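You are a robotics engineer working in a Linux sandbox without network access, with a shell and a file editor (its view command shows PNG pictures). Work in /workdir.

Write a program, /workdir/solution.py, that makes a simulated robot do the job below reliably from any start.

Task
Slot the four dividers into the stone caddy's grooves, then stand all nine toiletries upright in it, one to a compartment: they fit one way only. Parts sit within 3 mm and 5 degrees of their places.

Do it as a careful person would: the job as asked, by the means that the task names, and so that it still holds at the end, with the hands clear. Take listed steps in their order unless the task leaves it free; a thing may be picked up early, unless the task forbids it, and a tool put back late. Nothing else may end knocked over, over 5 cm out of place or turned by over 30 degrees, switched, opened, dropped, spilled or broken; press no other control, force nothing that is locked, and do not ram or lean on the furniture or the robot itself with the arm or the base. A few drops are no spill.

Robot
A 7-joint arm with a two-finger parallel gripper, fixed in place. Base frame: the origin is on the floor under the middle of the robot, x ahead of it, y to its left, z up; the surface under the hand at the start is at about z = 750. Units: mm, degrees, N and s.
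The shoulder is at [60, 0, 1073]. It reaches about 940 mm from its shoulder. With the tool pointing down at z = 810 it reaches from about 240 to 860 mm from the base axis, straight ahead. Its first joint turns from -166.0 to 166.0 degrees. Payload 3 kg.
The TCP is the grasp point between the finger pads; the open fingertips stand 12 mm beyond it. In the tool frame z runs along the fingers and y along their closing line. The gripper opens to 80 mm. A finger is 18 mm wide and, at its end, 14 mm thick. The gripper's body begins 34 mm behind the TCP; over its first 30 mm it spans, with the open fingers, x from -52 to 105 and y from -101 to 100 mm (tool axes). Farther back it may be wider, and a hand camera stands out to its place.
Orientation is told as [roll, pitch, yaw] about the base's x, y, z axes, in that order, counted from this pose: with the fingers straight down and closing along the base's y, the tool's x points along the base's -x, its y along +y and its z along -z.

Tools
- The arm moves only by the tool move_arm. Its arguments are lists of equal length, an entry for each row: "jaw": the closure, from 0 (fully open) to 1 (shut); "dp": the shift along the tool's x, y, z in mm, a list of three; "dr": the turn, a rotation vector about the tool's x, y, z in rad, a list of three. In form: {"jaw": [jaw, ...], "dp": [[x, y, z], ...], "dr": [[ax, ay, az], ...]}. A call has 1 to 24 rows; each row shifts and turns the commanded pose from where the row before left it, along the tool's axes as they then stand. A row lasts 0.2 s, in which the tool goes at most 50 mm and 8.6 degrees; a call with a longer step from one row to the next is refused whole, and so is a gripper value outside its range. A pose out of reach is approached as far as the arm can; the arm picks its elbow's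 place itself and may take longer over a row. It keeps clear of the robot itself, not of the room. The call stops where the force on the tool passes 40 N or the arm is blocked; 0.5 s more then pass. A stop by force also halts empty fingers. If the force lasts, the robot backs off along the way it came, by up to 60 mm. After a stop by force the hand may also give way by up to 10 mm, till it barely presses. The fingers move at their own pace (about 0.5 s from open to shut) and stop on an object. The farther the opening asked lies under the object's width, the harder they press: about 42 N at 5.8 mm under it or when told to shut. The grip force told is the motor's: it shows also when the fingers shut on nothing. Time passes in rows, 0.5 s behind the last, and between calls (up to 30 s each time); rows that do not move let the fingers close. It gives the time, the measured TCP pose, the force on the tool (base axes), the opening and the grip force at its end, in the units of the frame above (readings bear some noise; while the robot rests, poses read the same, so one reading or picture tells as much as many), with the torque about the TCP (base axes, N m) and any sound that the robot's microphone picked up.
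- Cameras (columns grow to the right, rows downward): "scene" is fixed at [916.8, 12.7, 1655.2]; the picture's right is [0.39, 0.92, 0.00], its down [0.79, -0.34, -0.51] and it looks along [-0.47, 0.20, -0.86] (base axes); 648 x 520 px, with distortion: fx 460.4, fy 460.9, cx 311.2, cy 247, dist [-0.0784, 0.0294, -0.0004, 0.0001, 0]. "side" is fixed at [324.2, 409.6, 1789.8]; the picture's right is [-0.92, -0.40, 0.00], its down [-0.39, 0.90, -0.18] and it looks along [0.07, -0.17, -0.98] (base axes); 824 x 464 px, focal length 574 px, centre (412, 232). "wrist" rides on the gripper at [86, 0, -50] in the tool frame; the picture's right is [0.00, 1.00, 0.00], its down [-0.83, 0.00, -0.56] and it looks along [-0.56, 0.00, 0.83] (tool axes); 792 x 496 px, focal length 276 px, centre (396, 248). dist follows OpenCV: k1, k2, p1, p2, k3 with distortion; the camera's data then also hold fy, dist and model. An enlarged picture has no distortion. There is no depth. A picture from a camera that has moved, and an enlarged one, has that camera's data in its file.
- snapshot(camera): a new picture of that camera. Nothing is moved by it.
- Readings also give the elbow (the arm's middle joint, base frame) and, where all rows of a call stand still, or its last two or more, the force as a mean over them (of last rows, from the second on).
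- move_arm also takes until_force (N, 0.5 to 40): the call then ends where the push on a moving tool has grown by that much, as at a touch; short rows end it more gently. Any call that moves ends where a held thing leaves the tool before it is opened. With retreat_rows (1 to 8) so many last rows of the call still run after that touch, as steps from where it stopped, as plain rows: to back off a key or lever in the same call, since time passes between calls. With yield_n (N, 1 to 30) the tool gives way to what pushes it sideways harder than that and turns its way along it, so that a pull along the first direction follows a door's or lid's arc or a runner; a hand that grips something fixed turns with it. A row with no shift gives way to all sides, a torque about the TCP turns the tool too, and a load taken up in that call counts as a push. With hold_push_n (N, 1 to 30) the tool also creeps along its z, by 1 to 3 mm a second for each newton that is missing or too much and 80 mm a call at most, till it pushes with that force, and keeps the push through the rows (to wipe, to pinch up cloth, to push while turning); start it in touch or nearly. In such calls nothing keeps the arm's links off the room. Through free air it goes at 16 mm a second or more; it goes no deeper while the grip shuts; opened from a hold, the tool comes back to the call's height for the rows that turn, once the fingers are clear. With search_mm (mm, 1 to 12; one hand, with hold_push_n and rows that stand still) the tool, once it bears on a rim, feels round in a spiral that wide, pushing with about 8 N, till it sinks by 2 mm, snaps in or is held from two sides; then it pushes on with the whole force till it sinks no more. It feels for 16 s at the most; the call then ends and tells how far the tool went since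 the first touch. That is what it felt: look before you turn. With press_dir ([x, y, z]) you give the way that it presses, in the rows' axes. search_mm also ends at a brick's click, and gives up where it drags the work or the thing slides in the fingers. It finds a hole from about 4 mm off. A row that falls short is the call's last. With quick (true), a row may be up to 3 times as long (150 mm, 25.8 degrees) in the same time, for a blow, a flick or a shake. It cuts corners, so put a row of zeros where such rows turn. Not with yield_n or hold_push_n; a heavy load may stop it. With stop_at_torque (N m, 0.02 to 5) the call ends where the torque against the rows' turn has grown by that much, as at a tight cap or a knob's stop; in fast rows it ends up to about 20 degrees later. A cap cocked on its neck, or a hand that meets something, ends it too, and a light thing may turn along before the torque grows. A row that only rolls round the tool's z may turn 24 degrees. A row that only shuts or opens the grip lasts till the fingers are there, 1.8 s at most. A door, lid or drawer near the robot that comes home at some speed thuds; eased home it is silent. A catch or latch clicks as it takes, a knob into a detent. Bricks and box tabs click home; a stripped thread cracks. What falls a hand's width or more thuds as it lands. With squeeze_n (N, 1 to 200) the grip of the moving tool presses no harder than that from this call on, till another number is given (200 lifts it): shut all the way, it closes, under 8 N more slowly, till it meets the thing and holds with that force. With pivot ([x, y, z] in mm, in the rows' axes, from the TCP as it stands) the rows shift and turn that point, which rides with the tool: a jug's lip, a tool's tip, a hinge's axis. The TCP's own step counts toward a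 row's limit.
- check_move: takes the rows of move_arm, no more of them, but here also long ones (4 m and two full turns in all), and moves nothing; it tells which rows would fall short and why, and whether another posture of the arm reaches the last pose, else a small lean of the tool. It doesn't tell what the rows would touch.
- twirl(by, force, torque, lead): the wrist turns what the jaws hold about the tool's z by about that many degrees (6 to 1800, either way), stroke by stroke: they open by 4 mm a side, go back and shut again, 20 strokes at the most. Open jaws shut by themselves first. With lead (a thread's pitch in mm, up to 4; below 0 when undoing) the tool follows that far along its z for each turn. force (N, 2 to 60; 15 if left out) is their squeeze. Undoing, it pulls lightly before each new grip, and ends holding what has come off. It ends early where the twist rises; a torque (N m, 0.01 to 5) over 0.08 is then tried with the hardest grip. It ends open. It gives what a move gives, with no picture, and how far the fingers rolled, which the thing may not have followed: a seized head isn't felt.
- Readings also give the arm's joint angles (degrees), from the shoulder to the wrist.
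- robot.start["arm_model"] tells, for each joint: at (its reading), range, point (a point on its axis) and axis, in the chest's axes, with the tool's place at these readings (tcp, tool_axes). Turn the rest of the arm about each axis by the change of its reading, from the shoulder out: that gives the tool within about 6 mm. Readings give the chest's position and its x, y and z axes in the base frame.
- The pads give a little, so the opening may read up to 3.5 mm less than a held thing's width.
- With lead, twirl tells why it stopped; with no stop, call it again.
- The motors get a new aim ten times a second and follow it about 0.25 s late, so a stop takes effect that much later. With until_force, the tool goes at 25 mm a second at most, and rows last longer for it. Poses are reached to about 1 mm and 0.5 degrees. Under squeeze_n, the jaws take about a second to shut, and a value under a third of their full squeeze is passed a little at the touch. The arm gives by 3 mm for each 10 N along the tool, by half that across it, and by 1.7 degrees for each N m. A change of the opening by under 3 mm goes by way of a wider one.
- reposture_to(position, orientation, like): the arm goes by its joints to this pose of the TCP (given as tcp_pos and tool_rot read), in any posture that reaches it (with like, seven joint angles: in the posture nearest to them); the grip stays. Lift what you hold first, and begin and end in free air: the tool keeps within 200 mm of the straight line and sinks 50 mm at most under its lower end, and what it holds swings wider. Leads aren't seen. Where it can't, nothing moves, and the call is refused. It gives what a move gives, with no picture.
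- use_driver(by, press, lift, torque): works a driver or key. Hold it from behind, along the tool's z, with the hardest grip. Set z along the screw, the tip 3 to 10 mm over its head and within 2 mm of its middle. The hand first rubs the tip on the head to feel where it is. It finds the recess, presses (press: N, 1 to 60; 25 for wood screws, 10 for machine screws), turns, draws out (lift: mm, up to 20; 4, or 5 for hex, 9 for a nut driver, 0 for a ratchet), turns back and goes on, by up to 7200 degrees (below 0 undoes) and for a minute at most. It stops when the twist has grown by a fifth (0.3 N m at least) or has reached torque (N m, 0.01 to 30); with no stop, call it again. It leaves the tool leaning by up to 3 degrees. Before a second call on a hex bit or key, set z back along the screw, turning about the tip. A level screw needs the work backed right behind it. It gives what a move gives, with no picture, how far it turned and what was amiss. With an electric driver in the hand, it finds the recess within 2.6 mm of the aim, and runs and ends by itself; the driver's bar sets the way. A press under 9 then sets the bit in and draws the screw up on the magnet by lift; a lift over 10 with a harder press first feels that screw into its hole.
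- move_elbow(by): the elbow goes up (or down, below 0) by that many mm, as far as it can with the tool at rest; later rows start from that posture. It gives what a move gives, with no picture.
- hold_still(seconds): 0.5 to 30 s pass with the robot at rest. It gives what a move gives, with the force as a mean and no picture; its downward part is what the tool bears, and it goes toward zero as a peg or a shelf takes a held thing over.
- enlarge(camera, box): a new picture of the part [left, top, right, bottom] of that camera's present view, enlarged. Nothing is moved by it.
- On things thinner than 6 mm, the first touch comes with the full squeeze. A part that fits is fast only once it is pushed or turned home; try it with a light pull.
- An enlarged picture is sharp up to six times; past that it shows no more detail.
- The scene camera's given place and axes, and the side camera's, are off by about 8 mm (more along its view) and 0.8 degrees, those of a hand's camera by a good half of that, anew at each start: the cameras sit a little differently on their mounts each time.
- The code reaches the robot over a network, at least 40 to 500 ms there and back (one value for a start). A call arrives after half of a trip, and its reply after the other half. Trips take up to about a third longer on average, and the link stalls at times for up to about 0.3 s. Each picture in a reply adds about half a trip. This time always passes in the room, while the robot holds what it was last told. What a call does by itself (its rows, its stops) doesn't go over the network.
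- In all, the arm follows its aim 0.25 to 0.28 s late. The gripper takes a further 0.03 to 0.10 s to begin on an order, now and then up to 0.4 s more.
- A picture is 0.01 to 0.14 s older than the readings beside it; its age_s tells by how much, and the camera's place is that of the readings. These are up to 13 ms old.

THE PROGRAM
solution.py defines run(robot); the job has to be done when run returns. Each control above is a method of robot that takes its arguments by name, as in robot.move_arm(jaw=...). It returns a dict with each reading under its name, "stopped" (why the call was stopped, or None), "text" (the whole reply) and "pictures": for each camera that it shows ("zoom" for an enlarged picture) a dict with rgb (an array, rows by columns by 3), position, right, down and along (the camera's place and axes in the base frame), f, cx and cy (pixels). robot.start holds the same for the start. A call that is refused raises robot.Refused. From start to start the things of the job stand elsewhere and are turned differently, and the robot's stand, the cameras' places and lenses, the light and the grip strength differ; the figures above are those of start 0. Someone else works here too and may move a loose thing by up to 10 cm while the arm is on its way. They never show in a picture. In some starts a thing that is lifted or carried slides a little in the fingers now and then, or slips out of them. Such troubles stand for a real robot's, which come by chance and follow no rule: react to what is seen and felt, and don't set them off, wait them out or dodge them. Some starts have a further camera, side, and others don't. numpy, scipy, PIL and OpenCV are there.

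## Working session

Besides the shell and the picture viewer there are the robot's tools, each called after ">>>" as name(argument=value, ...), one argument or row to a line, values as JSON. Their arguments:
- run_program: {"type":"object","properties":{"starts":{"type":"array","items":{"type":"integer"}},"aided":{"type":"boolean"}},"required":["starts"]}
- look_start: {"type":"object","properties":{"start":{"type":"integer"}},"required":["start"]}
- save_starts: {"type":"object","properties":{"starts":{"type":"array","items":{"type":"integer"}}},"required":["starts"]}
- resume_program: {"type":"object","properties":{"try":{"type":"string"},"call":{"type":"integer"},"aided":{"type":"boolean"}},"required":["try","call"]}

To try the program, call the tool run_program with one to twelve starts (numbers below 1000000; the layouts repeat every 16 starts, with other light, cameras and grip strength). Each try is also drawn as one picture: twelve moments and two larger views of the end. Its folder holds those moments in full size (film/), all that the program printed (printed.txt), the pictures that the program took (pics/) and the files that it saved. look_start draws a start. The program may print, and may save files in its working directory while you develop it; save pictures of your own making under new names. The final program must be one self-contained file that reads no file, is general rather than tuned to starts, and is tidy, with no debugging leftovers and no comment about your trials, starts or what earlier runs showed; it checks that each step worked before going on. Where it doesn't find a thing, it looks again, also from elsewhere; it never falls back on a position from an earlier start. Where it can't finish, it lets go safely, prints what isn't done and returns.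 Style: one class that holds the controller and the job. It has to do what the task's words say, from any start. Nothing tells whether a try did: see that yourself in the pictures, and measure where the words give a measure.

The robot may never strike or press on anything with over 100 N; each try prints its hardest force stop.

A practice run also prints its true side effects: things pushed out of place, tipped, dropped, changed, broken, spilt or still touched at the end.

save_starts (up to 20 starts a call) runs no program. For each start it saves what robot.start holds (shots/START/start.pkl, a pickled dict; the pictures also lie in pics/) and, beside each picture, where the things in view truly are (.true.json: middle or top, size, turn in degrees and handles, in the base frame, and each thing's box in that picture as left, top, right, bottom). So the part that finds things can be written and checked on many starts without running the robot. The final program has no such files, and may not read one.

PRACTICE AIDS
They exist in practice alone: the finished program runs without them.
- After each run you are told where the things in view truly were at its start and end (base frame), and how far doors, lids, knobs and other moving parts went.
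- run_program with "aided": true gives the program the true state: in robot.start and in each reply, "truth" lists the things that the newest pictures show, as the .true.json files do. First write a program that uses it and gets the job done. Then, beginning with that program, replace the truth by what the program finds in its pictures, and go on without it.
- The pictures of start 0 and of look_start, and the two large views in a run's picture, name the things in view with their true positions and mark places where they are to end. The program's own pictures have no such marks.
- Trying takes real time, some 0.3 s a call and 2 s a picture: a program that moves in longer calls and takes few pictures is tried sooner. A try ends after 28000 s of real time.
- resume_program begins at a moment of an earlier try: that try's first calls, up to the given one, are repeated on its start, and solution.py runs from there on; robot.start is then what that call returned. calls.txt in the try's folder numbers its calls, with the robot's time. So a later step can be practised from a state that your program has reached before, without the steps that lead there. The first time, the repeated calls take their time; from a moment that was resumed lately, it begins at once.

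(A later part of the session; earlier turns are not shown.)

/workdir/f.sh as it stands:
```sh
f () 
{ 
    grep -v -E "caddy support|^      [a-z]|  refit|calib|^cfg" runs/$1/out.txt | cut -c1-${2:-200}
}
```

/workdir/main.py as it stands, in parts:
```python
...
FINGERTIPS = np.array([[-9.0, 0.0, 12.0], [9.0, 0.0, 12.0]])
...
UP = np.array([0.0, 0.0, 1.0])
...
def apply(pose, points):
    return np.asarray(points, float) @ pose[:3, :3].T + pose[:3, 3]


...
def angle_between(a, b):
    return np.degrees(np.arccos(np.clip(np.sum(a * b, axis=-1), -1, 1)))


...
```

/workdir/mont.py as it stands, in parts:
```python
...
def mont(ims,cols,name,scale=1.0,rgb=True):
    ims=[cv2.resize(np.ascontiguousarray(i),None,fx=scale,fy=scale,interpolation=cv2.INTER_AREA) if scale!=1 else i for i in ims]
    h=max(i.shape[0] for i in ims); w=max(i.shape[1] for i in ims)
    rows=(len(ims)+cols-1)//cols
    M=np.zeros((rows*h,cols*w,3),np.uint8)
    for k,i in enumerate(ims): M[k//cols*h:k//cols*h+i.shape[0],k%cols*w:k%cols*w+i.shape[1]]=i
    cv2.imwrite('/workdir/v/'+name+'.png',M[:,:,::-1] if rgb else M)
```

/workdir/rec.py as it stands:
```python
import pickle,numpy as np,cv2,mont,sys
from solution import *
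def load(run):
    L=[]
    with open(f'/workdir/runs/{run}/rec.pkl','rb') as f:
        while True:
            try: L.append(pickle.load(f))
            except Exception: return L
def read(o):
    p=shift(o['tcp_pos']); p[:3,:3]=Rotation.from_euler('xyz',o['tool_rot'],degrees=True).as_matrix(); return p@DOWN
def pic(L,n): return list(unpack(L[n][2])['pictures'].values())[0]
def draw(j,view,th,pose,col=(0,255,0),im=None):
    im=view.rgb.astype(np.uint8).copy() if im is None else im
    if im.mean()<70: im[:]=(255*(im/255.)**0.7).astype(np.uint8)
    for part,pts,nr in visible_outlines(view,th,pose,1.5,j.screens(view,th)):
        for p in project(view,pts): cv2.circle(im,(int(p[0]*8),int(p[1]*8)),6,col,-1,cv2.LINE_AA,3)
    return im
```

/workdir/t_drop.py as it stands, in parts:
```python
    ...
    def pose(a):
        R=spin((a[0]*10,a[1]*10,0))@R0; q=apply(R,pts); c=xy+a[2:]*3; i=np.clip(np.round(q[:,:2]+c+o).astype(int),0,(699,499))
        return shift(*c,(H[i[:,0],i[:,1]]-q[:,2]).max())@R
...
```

```bash
cd /workdir && . ./f.sh; f 016_start46 150 | sed -n '61,200p' | grep -v -E "survey|  seek" | cut -c1-150 | head -64; cat > /tmp/a.py <<'E'
import sys; sys.path.insert(0,'/workdir')
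from rec import *
ims=[]
for run,ns in (('016_start47',(126,134,138)),('016_start46',(333,362,363))):
    L=load(run)
    for n in ns:
        while not L[n][2].get('pictures'): n+=1
        ims.append(pic(L,n)['rgb']); print(run,n)
mont.mont(ims,3,'a',0.6)
E
python /tmp/a.py
```

```text
   #394 STOP stopped in row 10: touch F [-1.0, 0.7, 1.8] w 41.6
Setback: the long divider isn't clear to take where it was seen.
#404 p105 t834 MOVE long divider to [  75. -155.    2.] up 0.0 cost 174.1 tilt 0/0 w 30/42 tcp [-0.  -9.5 15. ] cpu 3
   #409 STOP stopped in row 10: touch F [-0.2, 0.3, 0.0] w 41.6
Setback: the long divider isn't clear to take where it was seen.
#419 p109 t868 MOVE long divider to [  75. -155.    2.] up 0.0 cost 174.0 tilt 0/0 w 30/42 tcp [ 0.  -9.5 15. ] cpu 3
   #424 STOP stopped in row 10: touch F [-0.9, 0.5, 2.3] w 41.8
Setback: the long divider isn't clear to take where it was seen.
#434 p113 t902 MOVE long divider to [  75. -155.    2.] up 0.0 cost 174.1 tilt 0/0 w 30/42 tcp [ 0.  -9.5 15. ] cpu 3
   #439 STOP stopped in row 10: touch F [-1.2, 0.2, 1.4] w 41.9
Setback: the long divider isn't clear to take where it was seen.
#449 p117 t936 MOVE long divider to [  75. -155.    2.] up 0.0 cost 174.2 tilt 0/0 w 30/42 tcp [ 0.  -9.5 15. ] cpu 3
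   #454 STOP stopped in row 10: touch F [0.0, 0.3, 0.6] w 41.7
Setback: the long divider isn't clear to take where it was seen.
#464 p121 t970 MOVE long divider to [  75. -155.    2.] up 0.0 cost 174.1 tilt 0/0 w 30/42 tcp [-0.  -9.5 15. ] cpu 3
   #469 STOP stopped in row 10: touch F [0.3, 0.2, -0.2] w 41.4
Setback: the long divider isn't clear to take where it was seen.
#479 p125 t1004 MOVE long divider to [  75. -155.    2.] up 0.0 cost 174.2 tilt 0/0 w 30/42 tcp [ 0.  -9.5 15. ] cpu 3
   #484 STOP stopped in row 10: touch F [0.4, 0.5, 1.0] w 41.9
Setback: the long divider isn't clear to take where it was seen.
#494 p129 t1038 MOVE long divider to [  75. -155.    2.] up 0.0 cost 174.1 tilt 0/0 w 30/42 tcp [ 0.  -9.5 15. ] cpu 3
   #499 STOP stopped in row 10: touch F [-0.1, 0.1, 0.0] w 41.8
Setback: the long divider isn't clear to take where it was seen.
#509 p133 t1073 MOVE long divider to [  75. -155.    2.] up 0.0 cost 174.1 tilt 0/0 w 30/42 tcp [-0.  -9.5 15. ] cpu 3
   #516 STOP stopped in row 1: touch F [0.6, 0.4, 0.8] w 41.6
Setback: the long divider isn't clear to take where it was seen.
#526 p138 t1109 MOVE long divider to [  75. -155.    2.] up 0.0 cost 174.1 tilt 0/0 w 30/42 tcp [-0.  -9.5 15. ] cpu 3
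#539 p141 t1135   grip 0.90 d [ 0.4 -0.2  1.9] [0.  0.1 0. ] w 28.6 F [-2.3  1.9  5.8]  -89.8 ERR [-0.1 -0.  -0.8] ttilt 90
#542 p142 t1142   hold True 0.85 0.83  -179.5 ERR [-0.4 -0.1 -1.3] ttilt 90
   #544 STOP stopped in row 5: touch F [0.1, 0.1, 1.8] w 28.6
#544 p142 t1147   lower False
#546 p143 t1149   hold True 0.85 0.86  180.0 ERR [ 0.4 -0.5 -0.5] ttilt 90
   #548 STOP stopped in row 2: touch F [-0.9, 0.4, 0.9] w 28.6
#548 p143 t1153   lower False
Setback: the long divider doesn't go into its place.
#550 p144 t1154   hold True 0.86 0.84  180.0 ERR [-0.3 -0.5 -0.8] ttilt 90
#552 p145 t1160   hold True 0.86 0.86  180.0 ERR [-0.2  0.1 -0.7] ttilt 90
   #554 STOP stopped in row 2: touch F [0.4, -0.6, 1.3] w 28.6
#554 p145 t1163   lower False
#556 p146 t1165   hold True 0.87 0.85  180.0 ERR [-0.5  0.2 -1.4] ttilt 90
   #558 STOP stopped in row 2: touch F [-0.1, -0.4, 0.8] w 28.6
#558 p146 t1168   lower False
Setback: the long divider doesn't go into its place.
   #559 STOP stopped in row 2: touch F [0.0, -0.1, 0.2] w 28.6
#571 p151 t1190   closely long divider True guess [  80.3 -170.3   32.2] tilt 90.2 yaw 180.0 ERR [ -39.2 -152.7    6.4] ttilt 0 -> [ 103.1 -163.8   -0
#585 p158 t1221   closely long divider True guess [ 102.9 -164.1    0. ] tilt 0.0 yaw 0.2 ERR [ -18.8 -164.3  -10.8] ttilt 0 -> [ 119.4 -164.    15. ]
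#585 p158 t1221 MOVE long divider to [ 15.  -78.1  77.3] up -0.0 cost 117.1 tilt 38/52 w 4/16 tcp [7. 0. 4.] cpu 3
#599 p161 t1252   grip 0.86 d [ 0.3 -0.2  0.8] [ 0.   0.1 -0. ] w 3.8 F [0.2 0.3 0. ]  179.9 ERR [  -7.6 -176.2  -10.8] ttilt 0
#603 p162 t1265   hold True 0.92 0.90  -92.7 ERR [-30.5 -31.2 146.4] ttilt 0
#612 p162 t1282   lower True steps 7 off [-0.4  0.3 -0.3] F [ 0.8 -0.8  4.1] maxlat 1.1 maxT 0.04  
#625 p167 t1310   closely long divider True guess [  0.  -78.1  77.3] tilt 90.0 yaw -90.0 ERR [-30.7 -30.7  51.5] ttilt 0 -> [  1.2 -74.8  77.6] tilt 
#625 p167 t1310 MOVE long divider to [130. -65.   0.] up 1.0 cost 64.3 tilt 53/37 w 4/16 tcp [-56.   0.  30.] cpu 3
#638 p170 t1333   grip 0.21 d [ 1.3 -0.   0.5] [-0. -0. -0.] w 3.5 F [-0.2  0.2  0.2]  -95.7 ERR [-27.2 -30.   51.7] ttilt 0
#644 p173 t1345   hold True 0.27 0.27 0.21 0.52 SLID [-8.6 -0.4 21. ] [ 0.  -8.8 -0. ]  60.0 ERR [  91.1 -108.4  188.4] ttilt 0
#648 p176 t1350   hold True 0.30 0.30 0.32 0.77 SLID [ -6.6   0.  -14.2] [-0.   0.9 -0. ]  59.9 ERR [  19.5 -135.9  190.8] ttilt 0
#650 p177 t1354   hold True 0.75 0.75  59.8 ERR [  20.2 -134.3  191.5] ttilt 0
#660 p177 t1377   lower True steps 8 off [0.4 0.3 0.2] F [0.2 0.3 5. ] maxlat 2.0 maxT 0.11  
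#664 p178 t1384 MOVE long divider to [ 0.  9. 10.] up 1.0 cost 6.9 tilt 10/10 w 4/16 tcp [ 7.  0. 26.] cpu 0
#677 p181 t1405   grip 0.90 d [ 0.5 -0.3  0.7] [ 0.   0.1 -0. ] w 3.4 F [-0.2  0.1 -0.4]  60.5 ERR [  19.  -134.8  -10.8] ttilt 0
#680 p182 t1412   hold True 0.91 0.91  0.1 ERR [29.1 31.5 80.5] ttilt 0
#704 p182 t1450   lower True steps 22 off [-0.1  0.1 -0.4] F [-1.1 -1.   6.8] maxlat 1.5 maxT 0.07  
#708 p183 t1457 MOVE cotton bud box to [-260.  -35.    0.] up 1.0 cost 28.1 tilt 0/0 w 51/63 tcp [ 0. -0. 68.] cpu 9
#721 p186 t1486   grip 0.96 d [ 0.2 -0.3  0.2] [-0. -0.  0.] w 50.4 F [ 0.1  0.1 -0.1]  -179.9 ERR [ 0.4  0.1 -0.6] ttilt 0
#724 p187 t1491   hold True 0.96 0.96  -179.9 ERR [-0.2  0.1 -0.9] ttilt 0
016_start47 128
016_start47 134
016_start47 138
016_start46 335
016_start46 370
016_start46 370
```

View /workdir/v/a.png

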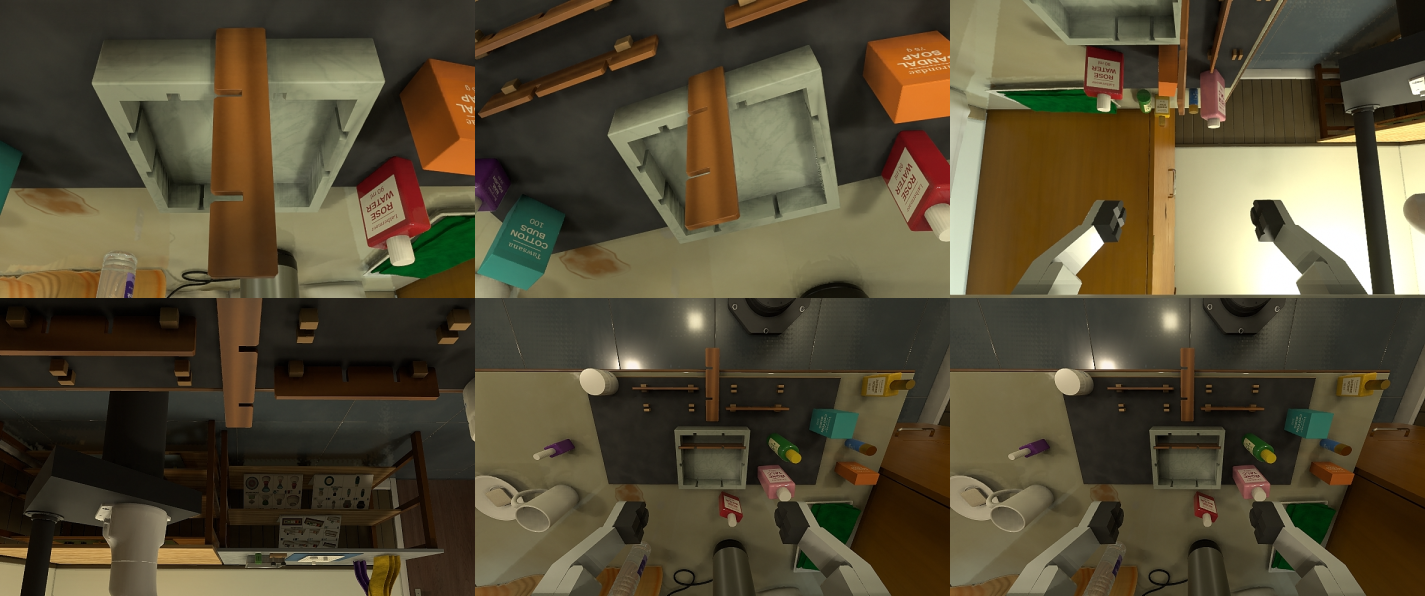

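```bash
cd /workdir && ls runs/016_start46/plan_* | tr '\n' ' '; head -30 runs/016_start46/out.txt | grep -E "^      (long|short)" | cut -c1-150; cat > /tmp/a.py <<'E'
import sys; sys.path.insert(0,'/workdir')
from rec import *
np.set_printoptions(precision=1,suppress=True,linewidth=170)
for n in (62,273,359):
    S,th,a,T=pickle.load(open(f'runs/016_start46/plan_{n}.pkl','rb'))
    print(n,[(d.name[:4],None if d.pose is None else apply(inv(S['caddy']),d.pose[:3,3]).round().tolist()) for d in S['dividers']],len(S['racks']))
L=load('016_start46'); C=S['caddy']
for n in range(315,338):
    k,a,o=L[n]; T=o.get('truth'); T=T['things'] if isinstance(T,dict) else T
    print(n,k,a.get('jaw',[0])[0],'tcp' in str(o.keys()) and apply(inv(C),o['tcp_pos']),o.get('width'),o.get('mean force'),[(apply(inv(C),t['centre']),t['tilt'],t.get('foot_top_z')) for t in T or [] if t['name']=='long divider' and t['centre'][2]>800] if o.get('pictures') else '',o.get('sound') or '')
E
python /tmp/a.py | cut -c1-220
```

```text
runs/016_start46/plan_125.pkl runs/016_start46/plan_163.pkl runs/016_start46/plan_273.pkl runs/016_start46/plan_302.pkl runs/016_start46/plan_359.pkl runs/016_start46/plan_374.pkl runs/016_start46/plan_389.pkl runs/016_start46/plan_404.pkl runs/016_start46/plan_419.pkl runs/016_start46/plan_434.pkl runs/016_start46/plan_449.pkl runs/016_start46/plan_464.pkl runs/016_start46/plan_479.pkl runs/016_start46/plan_494.pkl runs/016_start46/plan_509.pkl runs/016_start46/plan_526.pkl runs/016_start46/plan_585.pkl runs/016_start46/plan_62.pkl runs/016_start46/plan_625.pkl runs/016_start46/plan_708.pkl runs/016_start46/plan_738.pkl runs/016_start46/plan_755.pkl runs/016_start46/plan_771.pkl runs/016_start46/plan_787.pkl runs/016_start46/plan_92.pkl       long divider [  99.9 -122.7   -0.1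] tilt 1.1 yaw -180.0 ERR [-0.3 -0.7 -0.9] ttilt 0 True
      long divider [ -99.9 -164.4   -0.2] tilt 0.7 yaw -0.0 ERR [-0.2  0.1 -1. ] ttilt 0 True
      short divider [-375.1 -200.6    5.9] tilt 178.7 yaw 180.0 ERR [-250.5  139.    -9.9] ttilt 180 True
      short divider [ -99.8 -122.4    0.1] tilt 0.6 yaw 0.0 ERR [-0.4 -0.3 -0.7] ttilt 180 True
62 [('long', [18.0, -39.0, 30.0]), ('long', [-100.0, -164.0, 0.0]), ('shor', [-374.0, -200.0, 21.0]), ('shor', [-100.0, -122.0, 0.0])] 4
273 [('long', [-0.0, -35.0, 10.0]), ('long', [-6.0, 1.0, 29.0]), ('shor', [-374.0, -200.0, 21.0]), ('shor', [-101.0, -122.0, 0.0])] 4
359 [('long', [-0.0, -35.0, 10.0]), ('long', [-15.0, -167.0, 2.0]), ('shor', [-374.0, -200.0, 21.0]), ('shor', [-101.0, -122.0, -0.0])] 4
315 enlarge 0 False None None [] 
316 move_arm 1.0 [209.2 -48.1  67.9] 28.7 [0.1, 0.07, 0.36]  
317 move_arm 1.0 [ 30.6 -61.9 169.4] 28.7 None  
318 move_arm 1.0 [  0.5 -64.5 172. ] 28.7 [-0.31, -0.19, 0.49]  
319 enlarge 0 False None None [(array([  0.7, -77.8, 168.8]), 90, [850.0, 1005.0])] 
320 snapshot 0 False None None [(array([  0.7, -77.8, 168.8]), 90, [850.0, 1005.0])] 
321 enlarge 0 False None None [(array([  0.7, -77.8, 168.8]), 90, [850.0, 1005.0])] 
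322 move_arm 1.0 [  0.5 -64.5 171.9] 28.7 [0.01, 0.09, -0.07]  
323 move_arm 1.0 [  0.6 -65.9  93.2] 28.7 None  
324 move_arm 1.0 [  0.7 -65.7  90.9] 28.7 [0.05, 0.09, -0.17]  
325 move_arm 1.0 [  0.3 -64.7  87.8] 28.7 [0.39, 0.26, -0.51]  
326 move_arm 1.0 [ -0.1 -64.2  84.7] 28.7 [-0.48, -0.57, -0.16]  
327 move_arm 1.0 [ -0.  -64.1  84.8] 28.7 [-0.31, -0.42, 0.13]  
328 move_arm 1.0 [  0.8 -64.2  82.4] 28.7 [-0.77, -0.27, -0.4]  
329 move_arm 1.0 [  0.9 -64.   81.6] 28.7 [-0.67, -0.39, 0.35]  
330 move_arm 1.0 [  0.3 -64.3  81.3] 28.7 [1.29, -0.75, 2.74]  
331 move_arm 1.0 [  0.4 -64.1  81.2] 28.7 [0.07, -0.35, 6.52]  
332 move_arm 0.4575 [  0.3 -64.1  81.3] 43.8 [-0.08, 0.19, -0.07]  
333 move_arm 0.4575 [  0.3 -66.8 216.1] 43.8 [0.02, -0.07, 0.27]  
334 move_arm 0.0 [  0.3 -66.8 216. ] 79.9 [0.12, -0.13, -0.18]  
335 enlarge 0 False None None [] 
336 move_arm 0.0 [-16.3 -64.1 226.1] 79.9 None  
337 move_arm 0.0 [-43.9 -62.8 243. ] 79.9 None  
```

```bash
cd /workdir && . ./f.sh; f 016_start44 175 | grep -v -E "survey|  seek|lower True" | awk '/INJECTED/{n++} n>=3' | sed 's/guess.*->/->/' | head -48; echo; f 016_start45 175 | grep -v -E "survey|  seek|lower True" | awk '/didn.t close/{n++} n>=1 {print} n<1{a=b;b=c;c=$0} END{print "BEFORE",a; print b; print c}' | sed 's/guess.*->/->/' | head -34
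```

```text
Setback: the fingers didn't close on the short divider.
#444 p143 t866   closely short divider False -> None True
#458 p150 t897   closely short divider True -> [ 347.4 -121.5   -7. ] tilt 90.0 yaw 120.5 ER
#458 p150 t897 MOVE short divider to [-65.  -78.7  69.3] up 0.0 cost 106.4 tilt 53/33 w 30/42 tcp [ -0.  -11.9  15. ] cpu 2
#470 p153 t925   grip 0.91 d [-3.1  0.2  3.2] [-0.   0.6  0. ] w 28.8 F [-1.4  1.1  6.2]  120.3 ERR [ 0.2 -0.6 -1.2] ttilt 90
   #472 STOP stopped in row 3: the held thing left the tool F [-0.9, 2.9, 1.2] w 0.1
Setback: the short divider slipped out of the fingers.
#491 p160 t968   closely short divider True -> [ 327.9 -127.6   -6.9] tilt 90.0 yaw -70.3 ERR [
#500 p164 t988   closely short divider True -> [ 332.9 -140.8   -6.9] tilt 90.0 yaw 109.6 ERR [ 
#500 p164 t988 MOVE short divider to [-65.  -78.7  69.3] up 0.0 cost 106.4 tilt 53/33 w 30/42 tcp [  0.  -11.9  15. ] cpu 2
#513 p167 t1018   grip 0.32 d [-3.1  0.   2.9] [ 0.   0.7 -0. ] w 29.4 F [0.8 1.8 8.2]  109.8 ERR [  0.9   0.2 -10.1] ttilt 90
#519 p170 t1030   hold True 0.07 0.07 0.32 0.94 SLID [ 5.1  0.4 -7.8] [-0.2  8.8  0.2]  -92.3 ERR [ 0.4  0.  -1.3] ttilt 89
Setback: the short divider has shifted too far in the fingers.
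#520 p171 t1030   hold True 0.94 0.94  -92.3 ERR [ 0.4  1.  -1.3] ttilt 89
   #523 STOP stopped in row 4: touch F [0.0, 0.3, 0.6] w 29.0
#535 p176 t1067   closely short divider True -> [-51.1 -67.6  54.2] tilt 90.0 yaw -89.8 ERR [ 0.
#541 p179 t1080 MOVE short divider to [-65.  -78.7  69.3] up 0.0 cost 94.9 tilt 20/16 w 30/42 tcp [-35.  -10.1  15. ] cpu 4
#555 p182 t1107   grip 0.77 d [-0.2  0.3 -0.1] [ 0. -0.  0.] w 29.1 F [ 0.1 -0.  -0.1]  -90.5 ERR [-0.   0.3 -0.7] ttilt 90
#558 p183 t1112   hold True 0.66 0.87  -90.4 ERR [ 0.1  0.1 -1.2] ttilt 90
#580 p188 t1153   closely short divider True -> [-49.7 -74.5  68.8] tilt 89.9 yaw -89.4 ERR [-0.6 -
#580 p188 t1153 MOVE short divider to [-215.   45.    0.] up 1.0 cost 58.0 tilt 46/45 w 4/16 tcp [-35.   0.  26.] cpu 2
#593 p191 t1176   grip 0.89 d [ 0.5  0.2 -1.8] [-0.  0.  0.] w 3.4 F [ 0.2 -0.   0.3]  -89.4 ERR [ 1.  -0.7 -0.7] ttilt 90
#597 p192 t1188   hold True 0.94 0.94  -179.6 ERR [ 0.4  0.6 -0.4] ttilt 180
#609 p193 t1212 MOVE short divider to [-25.   0.  10.] up 1.0 cost 3.7 tilt 10/10 w 4/16 tcp [-14.   0.  26.] cpu 0
#623 p196 t1238   grip 0.85 d [ 0.7  0.3 -0.2] [-0.  -0.   0.1] w 3.1 F [-0.2  0.2 -0.2]  179.6 ERR [ 0.8 -0.9 -1. ] ttilt 179
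#628 p199 t1245   hold True 0.71 0.73 0.70 0.72  90.0 ERR [-0.3 -0.5 -0.8] ttilt 179
#655 p200 t1287 MOVE short divider to [39.  0. 10.] up 1.0 cost 9.7 tilt 10/10 w 4/16 tcp [-7. -0. 26.] cpu 0
#668 p203 t1308   grip 0.77 d [0.6 0.3 0.4] [-0. -0.  0.] w 3.4 F [0.9 0.8 2.9]  0.0 ERR [ 0.9 -0.6 -1.1] ttilt 180
#673 p206 t1315   hold True 0.67 0.68 0.70 0.74  90.0 ERR [ 0.3 -0.6 -0.6] ttilt 179
Traceback (most recent call last):
  File "solution.py", line 2185, in run
    try: dev_job(p, CFG).run()
         ~~~~~~~~~~~~~~~~~~~^^
  File "solution.py", line 2169, in run
```

```bash
cd /workdir && . ./f.sh; f 016_start44 260 | grep -v -E "survey|  seek|lower True" | grep -B3 "didn't close" | sed 's/guess.*->/->/' | cut -c1-190; echo;  f 016_start45 260 | grep -v -E "survey|  seek|lower True" | grep -B3 -E "didn't close|shifted|slipped" | sed 's/guess.*->/->/' | cut -c1-190; cat runs/016_start*/out.txt | grep -c DRAG; cat runs/016_start*/out.txt | grep -A4 DRAG | cut -c1-250
```

```text
#399 p79 t728   grip 0.80 d [0.4 0.  1.7] [-0.   0.1  0. ] w 28.8 F [-0.7 -1.   2.5]  -30.0 ERR [-0.3 -1.4 -0.8] ttilt 90
#402 p80 t734   hold True 0.73 0.77  0.2 ERR [ 1.  -0.8 -1.6] ttilt 90
#415 p81 t759 MOVE short divider to [ 15.  -78.7  69.3] up -0.0 cost 120.3 tilt 53/41 w 30/42 tcp [  0.  -11.9  15. ] cpu 2
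Setback: the fingers didn't close on the short divider.
--
#512 p109 t964   grip 0.96 d [-0.3  0.2  1.5] [-0.  -0.  -0.1] w 28.9 F [-0.8 -0.1  3.7]  149.7 ERR [ 0.2  0.3 -0.8] ttilt 90
#518 p112 t974   hold True 0.82 0.82 0.81 0.82  0.0 ERR [-0.3 -0.5 -1.1] ttilt 90
#532 p113 t1002 MOVE short divider to [ 15.  -78.7  69.3] up -0.0 cost 119.5 tilt 53/41 w 30/42 tcp [  0.  -11.9  15. ] cpu 2
Setback: the fingers didn't close on the short divider.
--
   #581 STOP stopped in row 9: touch F [-0.3, -0.3, 0.3] w 2.1
#592 p134 t1140   closely short divider True -> [216.1 -39.    2. ] tilt 90.0 yaw 0.5 ERR [-0.  -0.8 -0.9] ttilt 90 True
#592 p134 t1140 MOVE short divider to [ 15.  -78.7  69.3] up -0.0 cost 117.2 tilt 53/41 w 30/42 tcp [ -0.  -11.9  15. ] cpu 2
Setback: the fingers didn't close on the short divider.

#148 p30 t250 MOVE short divider to [-25.   0.  10.] up 1.0 cost 5.8 tilt 10/10 w 4/16 tcp [-14.   0.  26.] cpu 0
#162 p33 t274   grip 0.73 d [-0.1  0.3  0.2] [-0. -0.  0.] w 3.3 F [0.2 0.  0.1]  -180.0 ERR [-0.1 -0.3 -1.1] ttilt 180
   INJECTED SLIP at row 10 w 0.0
Setback: the short divider slipped out of the fingers.
--
#395 p132 t763   grip 0.76 d [0.9 0.4 1.9] [-0. -0.  0.] w 28.7 F [-0.3 -0.4  4.7]  -119.9 ERR [ 1.  -0.1 -1. ] ttilt 90
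#399 p133 t775   hold True 0.91 0.93  119.9 ERR [-1.   0.1 -1.3] ttilt 90
#413 p134 t799 MOVE short divider to [-65.  -78.7  69.3] up 0.0 cost 106.4 tilt 53/33 w 30/42 tcp [  0.  -11.9  15. ] cpu 2
Setback: the fingers didn't close on the short divider.
--
#458 p150 t897 MOVE short divider to [-65.  -78.7  69.3] up 0.0 cost 106.4 tilt 53/33 w 30/42 tcp [ -0.  -11.9  15. ] cpu 2
#470 p153 t925   grip 0.91 d [-3.1  0.2  3.2] [-0.   0.6  0. ] w 28.8 F [-1.4  1.1  6.2]  120.3 ERR [ 0.2 -0.6 -1.2] ttilt 90
   #472 STOP stopped in row 3: the held thing left the tool F [-0.9, 2.9, 1.2] w 0.1
Setback: the short divider slipped out of the fingers.
--
#500 p164 t988 MOVE short divider to [-65.  -78.7  69.3] up 0.0 cost 106.4 tilt 53/33 w 30/42 tcp [  0.  -11.9  15. ] cpu 2
#513 p167 t1018   grip 0.32 d [-3.1  0.   2.9] [ 0.   0.7 -0. ] w 29.4 F [0.8 1.8 8.2]  109.8 ERR [  0.9   0.2 -10.1] ttilt 90
#519 p170 t1030   hold True 0.07 0.07 0.32 0.94 SLID [ 5.1  0.4 -7.8] [-0.2  8.8  0.2]  -92.3 ERR [ 0.4  0.  -1.3] ttilt 89
Setback: the short divider has shifted too far in the fingers.
1
#576 p129 t1100 DRAG short divider [210.4 -39.5   2.2] tilt 94.5 yaw 0.5 ERR [ 0.5 -0.2 -0.7] ttilt 90 (array([210.4, -39.5,  17.4]), array([12., -0.,  0.]), -7) cpu 2
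#578 p130 t1108   refit short divider 0.95 [210.3 -39.1   2.1] tilt 95.1 yaw 0.4 ERR [ 0.8  0.2 -0.8] ttilt 90
   #581 STOP stopped in row 9: touch F [-0.3, -0.3, 0.3] w 2.1
#592 p134 t1140   closely short divider True guess [222.3 -39.1   2.1] tilt 95.1 yaw 0.4 ERR [ 4.3 -5.3 -0.8] ttilt 90 -> [216.1 -39.    2. ] tilt 90.0 yaw 0.5 ERR [-0.  -0.8 -0.9] ttilt 90 True
#592 p134 t1140 MOVE short divider to [ 15.  -78.7  69.3] up -0.0 cost 117.2 tilt 53/41 w 30/42 tcp [ -0.  -11.9  15. ] cpu 2
```

```bash
cd /workdir && cat > /tmp/a.py <<'E'
import sys,re,glob; sys.path.insert(0,'/workdir')
from rec import *
for d in sorted(glob.glob('runs/016_*')):
    run=d[5:]; T=open(d+'/out.txt').read().splitlines(); L=None
    cal=[l for l in T if 'calib' in l][-1]; cz=float(re.findall(r'\[([^\]]*)\]',cal)[1].split()[2])
    for i,l in enumerate(T):
        if 'MOVE' in l and ' w 30/' in l:
            L=L or load(run); n=int(l.split()[0][1:]); 
            for m in range(n+1,n+18):
                if L[m][0]=='move_arm' and L[m][1]['jaw'][0]==1: break
            else: continue
            o=L[m-1][2]; tool=read(o); tip=apply(tool,FINGERTIPS)[:,2].min()
            if tip>765: continue
            nxt=[x for x in T[i+1:i+7] if 'hold' in x or 'Setback' in x or 'INJ' in x][:1]
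            print(run[-2:],n,'tilt %.0f tip %.1f'%(angle_between(tool[:3,2],-UP),tip),'cz',cz,'Fz',[round(L[k][2]['mean force'][2],1) for k in range(m-3,m+1) if 'mean force' in L[k][2]],'w',L[m][2]['width'],re.sub(r'#.*hold','',nxt[0])[:60] if nxt else '')
E
python /tmp/a.py | cut -c1-200
```

```text
32 62 tilt 20 tip 762.5 cz 758.2 Fz [-0.2, -0.0, 0.2, 6.5] w 3.6  False 0.01 0.01 0.01 0.10  90.4 ERR [ 0.5  0.4 -7.1] ttilt 
32 161 tilt 0 tip 750.2 cz 758.2 Fz [0.2, -0.1, 3.5, 3.1] w 28.9  True 0.93 0.93  -89.8 ERR [ 0.6  0.3 -1.2] ttilt 90
32 192 tilt 53 tip 750.0 cz 758.2 Fz [-0.1, 0.3, 2.6, 4.0] w 28.8  True 0.87 0.88  -176.8 ERR [-0.4  0.6 -0.6] ttilt 90
33 114 tilt 50 tip 759.0 cz 758.1 Fz [-0.2, 0.9, 3.4, 3.4] w 28.7  True 0.87 0.81  -91.9 ERR [-1.2 -0.3 -0.1] ttilt 90
34 463 tilt 45 tip 761.7 cz 757.8 Fz [0.1, -0.0, 4.5, 3.5] w 29.1  True 0.51 0.58 0.93 0.93 SLID [ 0.2 -0.1  0.7] [-0.  -2.2  
44 294 tilt 0 tip 759.3 cz 758.1 Fz [-0.5, 1.5, 5.4, 5.3] w 28.8  True 0.78 0.78 0.79 0.79  -29.7 ERR [-0.2 -0.  -0.4] ttilt 
44 386 tilt 0 tip 759.3 cz 758.1 Fz [-0.2, -0.0, 2.6, 2.5] w 28.8  True 0.73 0.77  0.2 ERR [ 1.  -0.8 -1.6] ttilt 90
44 415 tilt 53 tip 762.5 cz 758.1 Fz [1.7, 4.9, 5.8] w 0.0 Setback: the fingers didn't close on the short divider.
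44 468 tilt 0 tip 759.1 cz 758.1 Fz [0.0, 0.6, 3.4, 4.3] w 29.1  True 0.95 0.80  150.3 ERR [-0.6  1.  -1.9] ttilt 89
44 499 tilt 0 tip 759.4 cz 758.1 Fz [0.0, 1.5, 4.1, 3.7] w 28.9  True 0.82 0.82 0.81 0.82  0.0 ERR [-0.3 -0.5 -1.1] ttilt 90
44 532 tilt 53 tip 762.8 cz 758.1 Fz [2.5, 5.1, 5.9] w 0.0 Setback: the fingers didn't close on the short divider.
44 592 tilt 53 tip 762.4 cz 758.1 Fz [3.2, 6.9, 6.4] w 0.2 Setback: the fingers didn't close on the short divider.
44 643 tilt 53 tip 762.3 cz 758.1 Fz [2.1, 4.7, 5.5] w 28.8  True 0.74 0.73 0.70 0.71  -92.3 ERR [-0.  -0.3 -1.3] ttilt 
45 382 tilt 0 tip 759.4 cz 757.8 Fz [-0.1, 1.4, 3.8, 4.7] w 28.7  True 0.91 0.93  119.9 ERR [-1.   0.1 -1.3] ttilt 90
45 413 tilt 52 tip 752.8 cz 757.8 Fz [2.5, 6.3, 7.0] w 0.0 Setback: the fingers didn't close on the short divider.
45 458 tilt 53 tip 753.2 cz 757.8 Fz [3.0, 5.8, 6.2] w 28.8 Setback: the short divider slipped out of the fingers.
45 500 tilt 52 tip 752.6 cz 757.8 Fz [3.9, 5.3, 8.5, 8.2] w 29.4  True 0.07 0.07 0.32 0.94 SLID [ 5.1  0.4 -7.8] [-0.2  8.8  
46 302 tilt 50 tip 759.1 cz 758.2 Fz [-0.1, 1.9, 4.8, 4.7] w 28.7  True 0.60 0.54 0.74 0.76  87.8 ERR [ 0.1 -0.1 -0.5] ttilt 9
46 526 tilt 0 tip 759.3 cz 758.2 Fz [1.7, 2.1, 5.1, 5.8] w 28.6  True 0.85 0.83  -179.5 ERR [-0.4 -0.1 -1.3] ttilt 90
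47 62 tilt 10 tip 759.4 cz 758.2 Fz [0.1, 1.1, 4.8, 4.4] w 28.7  True 0.62 0.63 0.62 0.76  -89.7 ERR [ 0.7 -0.  -1. ] ttilt 
47 95 tilt 53 tip 750.1 cz 758.2 Fz [-0.2, 0.3, 3.5, 4.1] w 28.8  True 0.53 0.51 0.58 0.70  89.7 ERR [-1.3 -1.6 -0.9] ttilt 9
```

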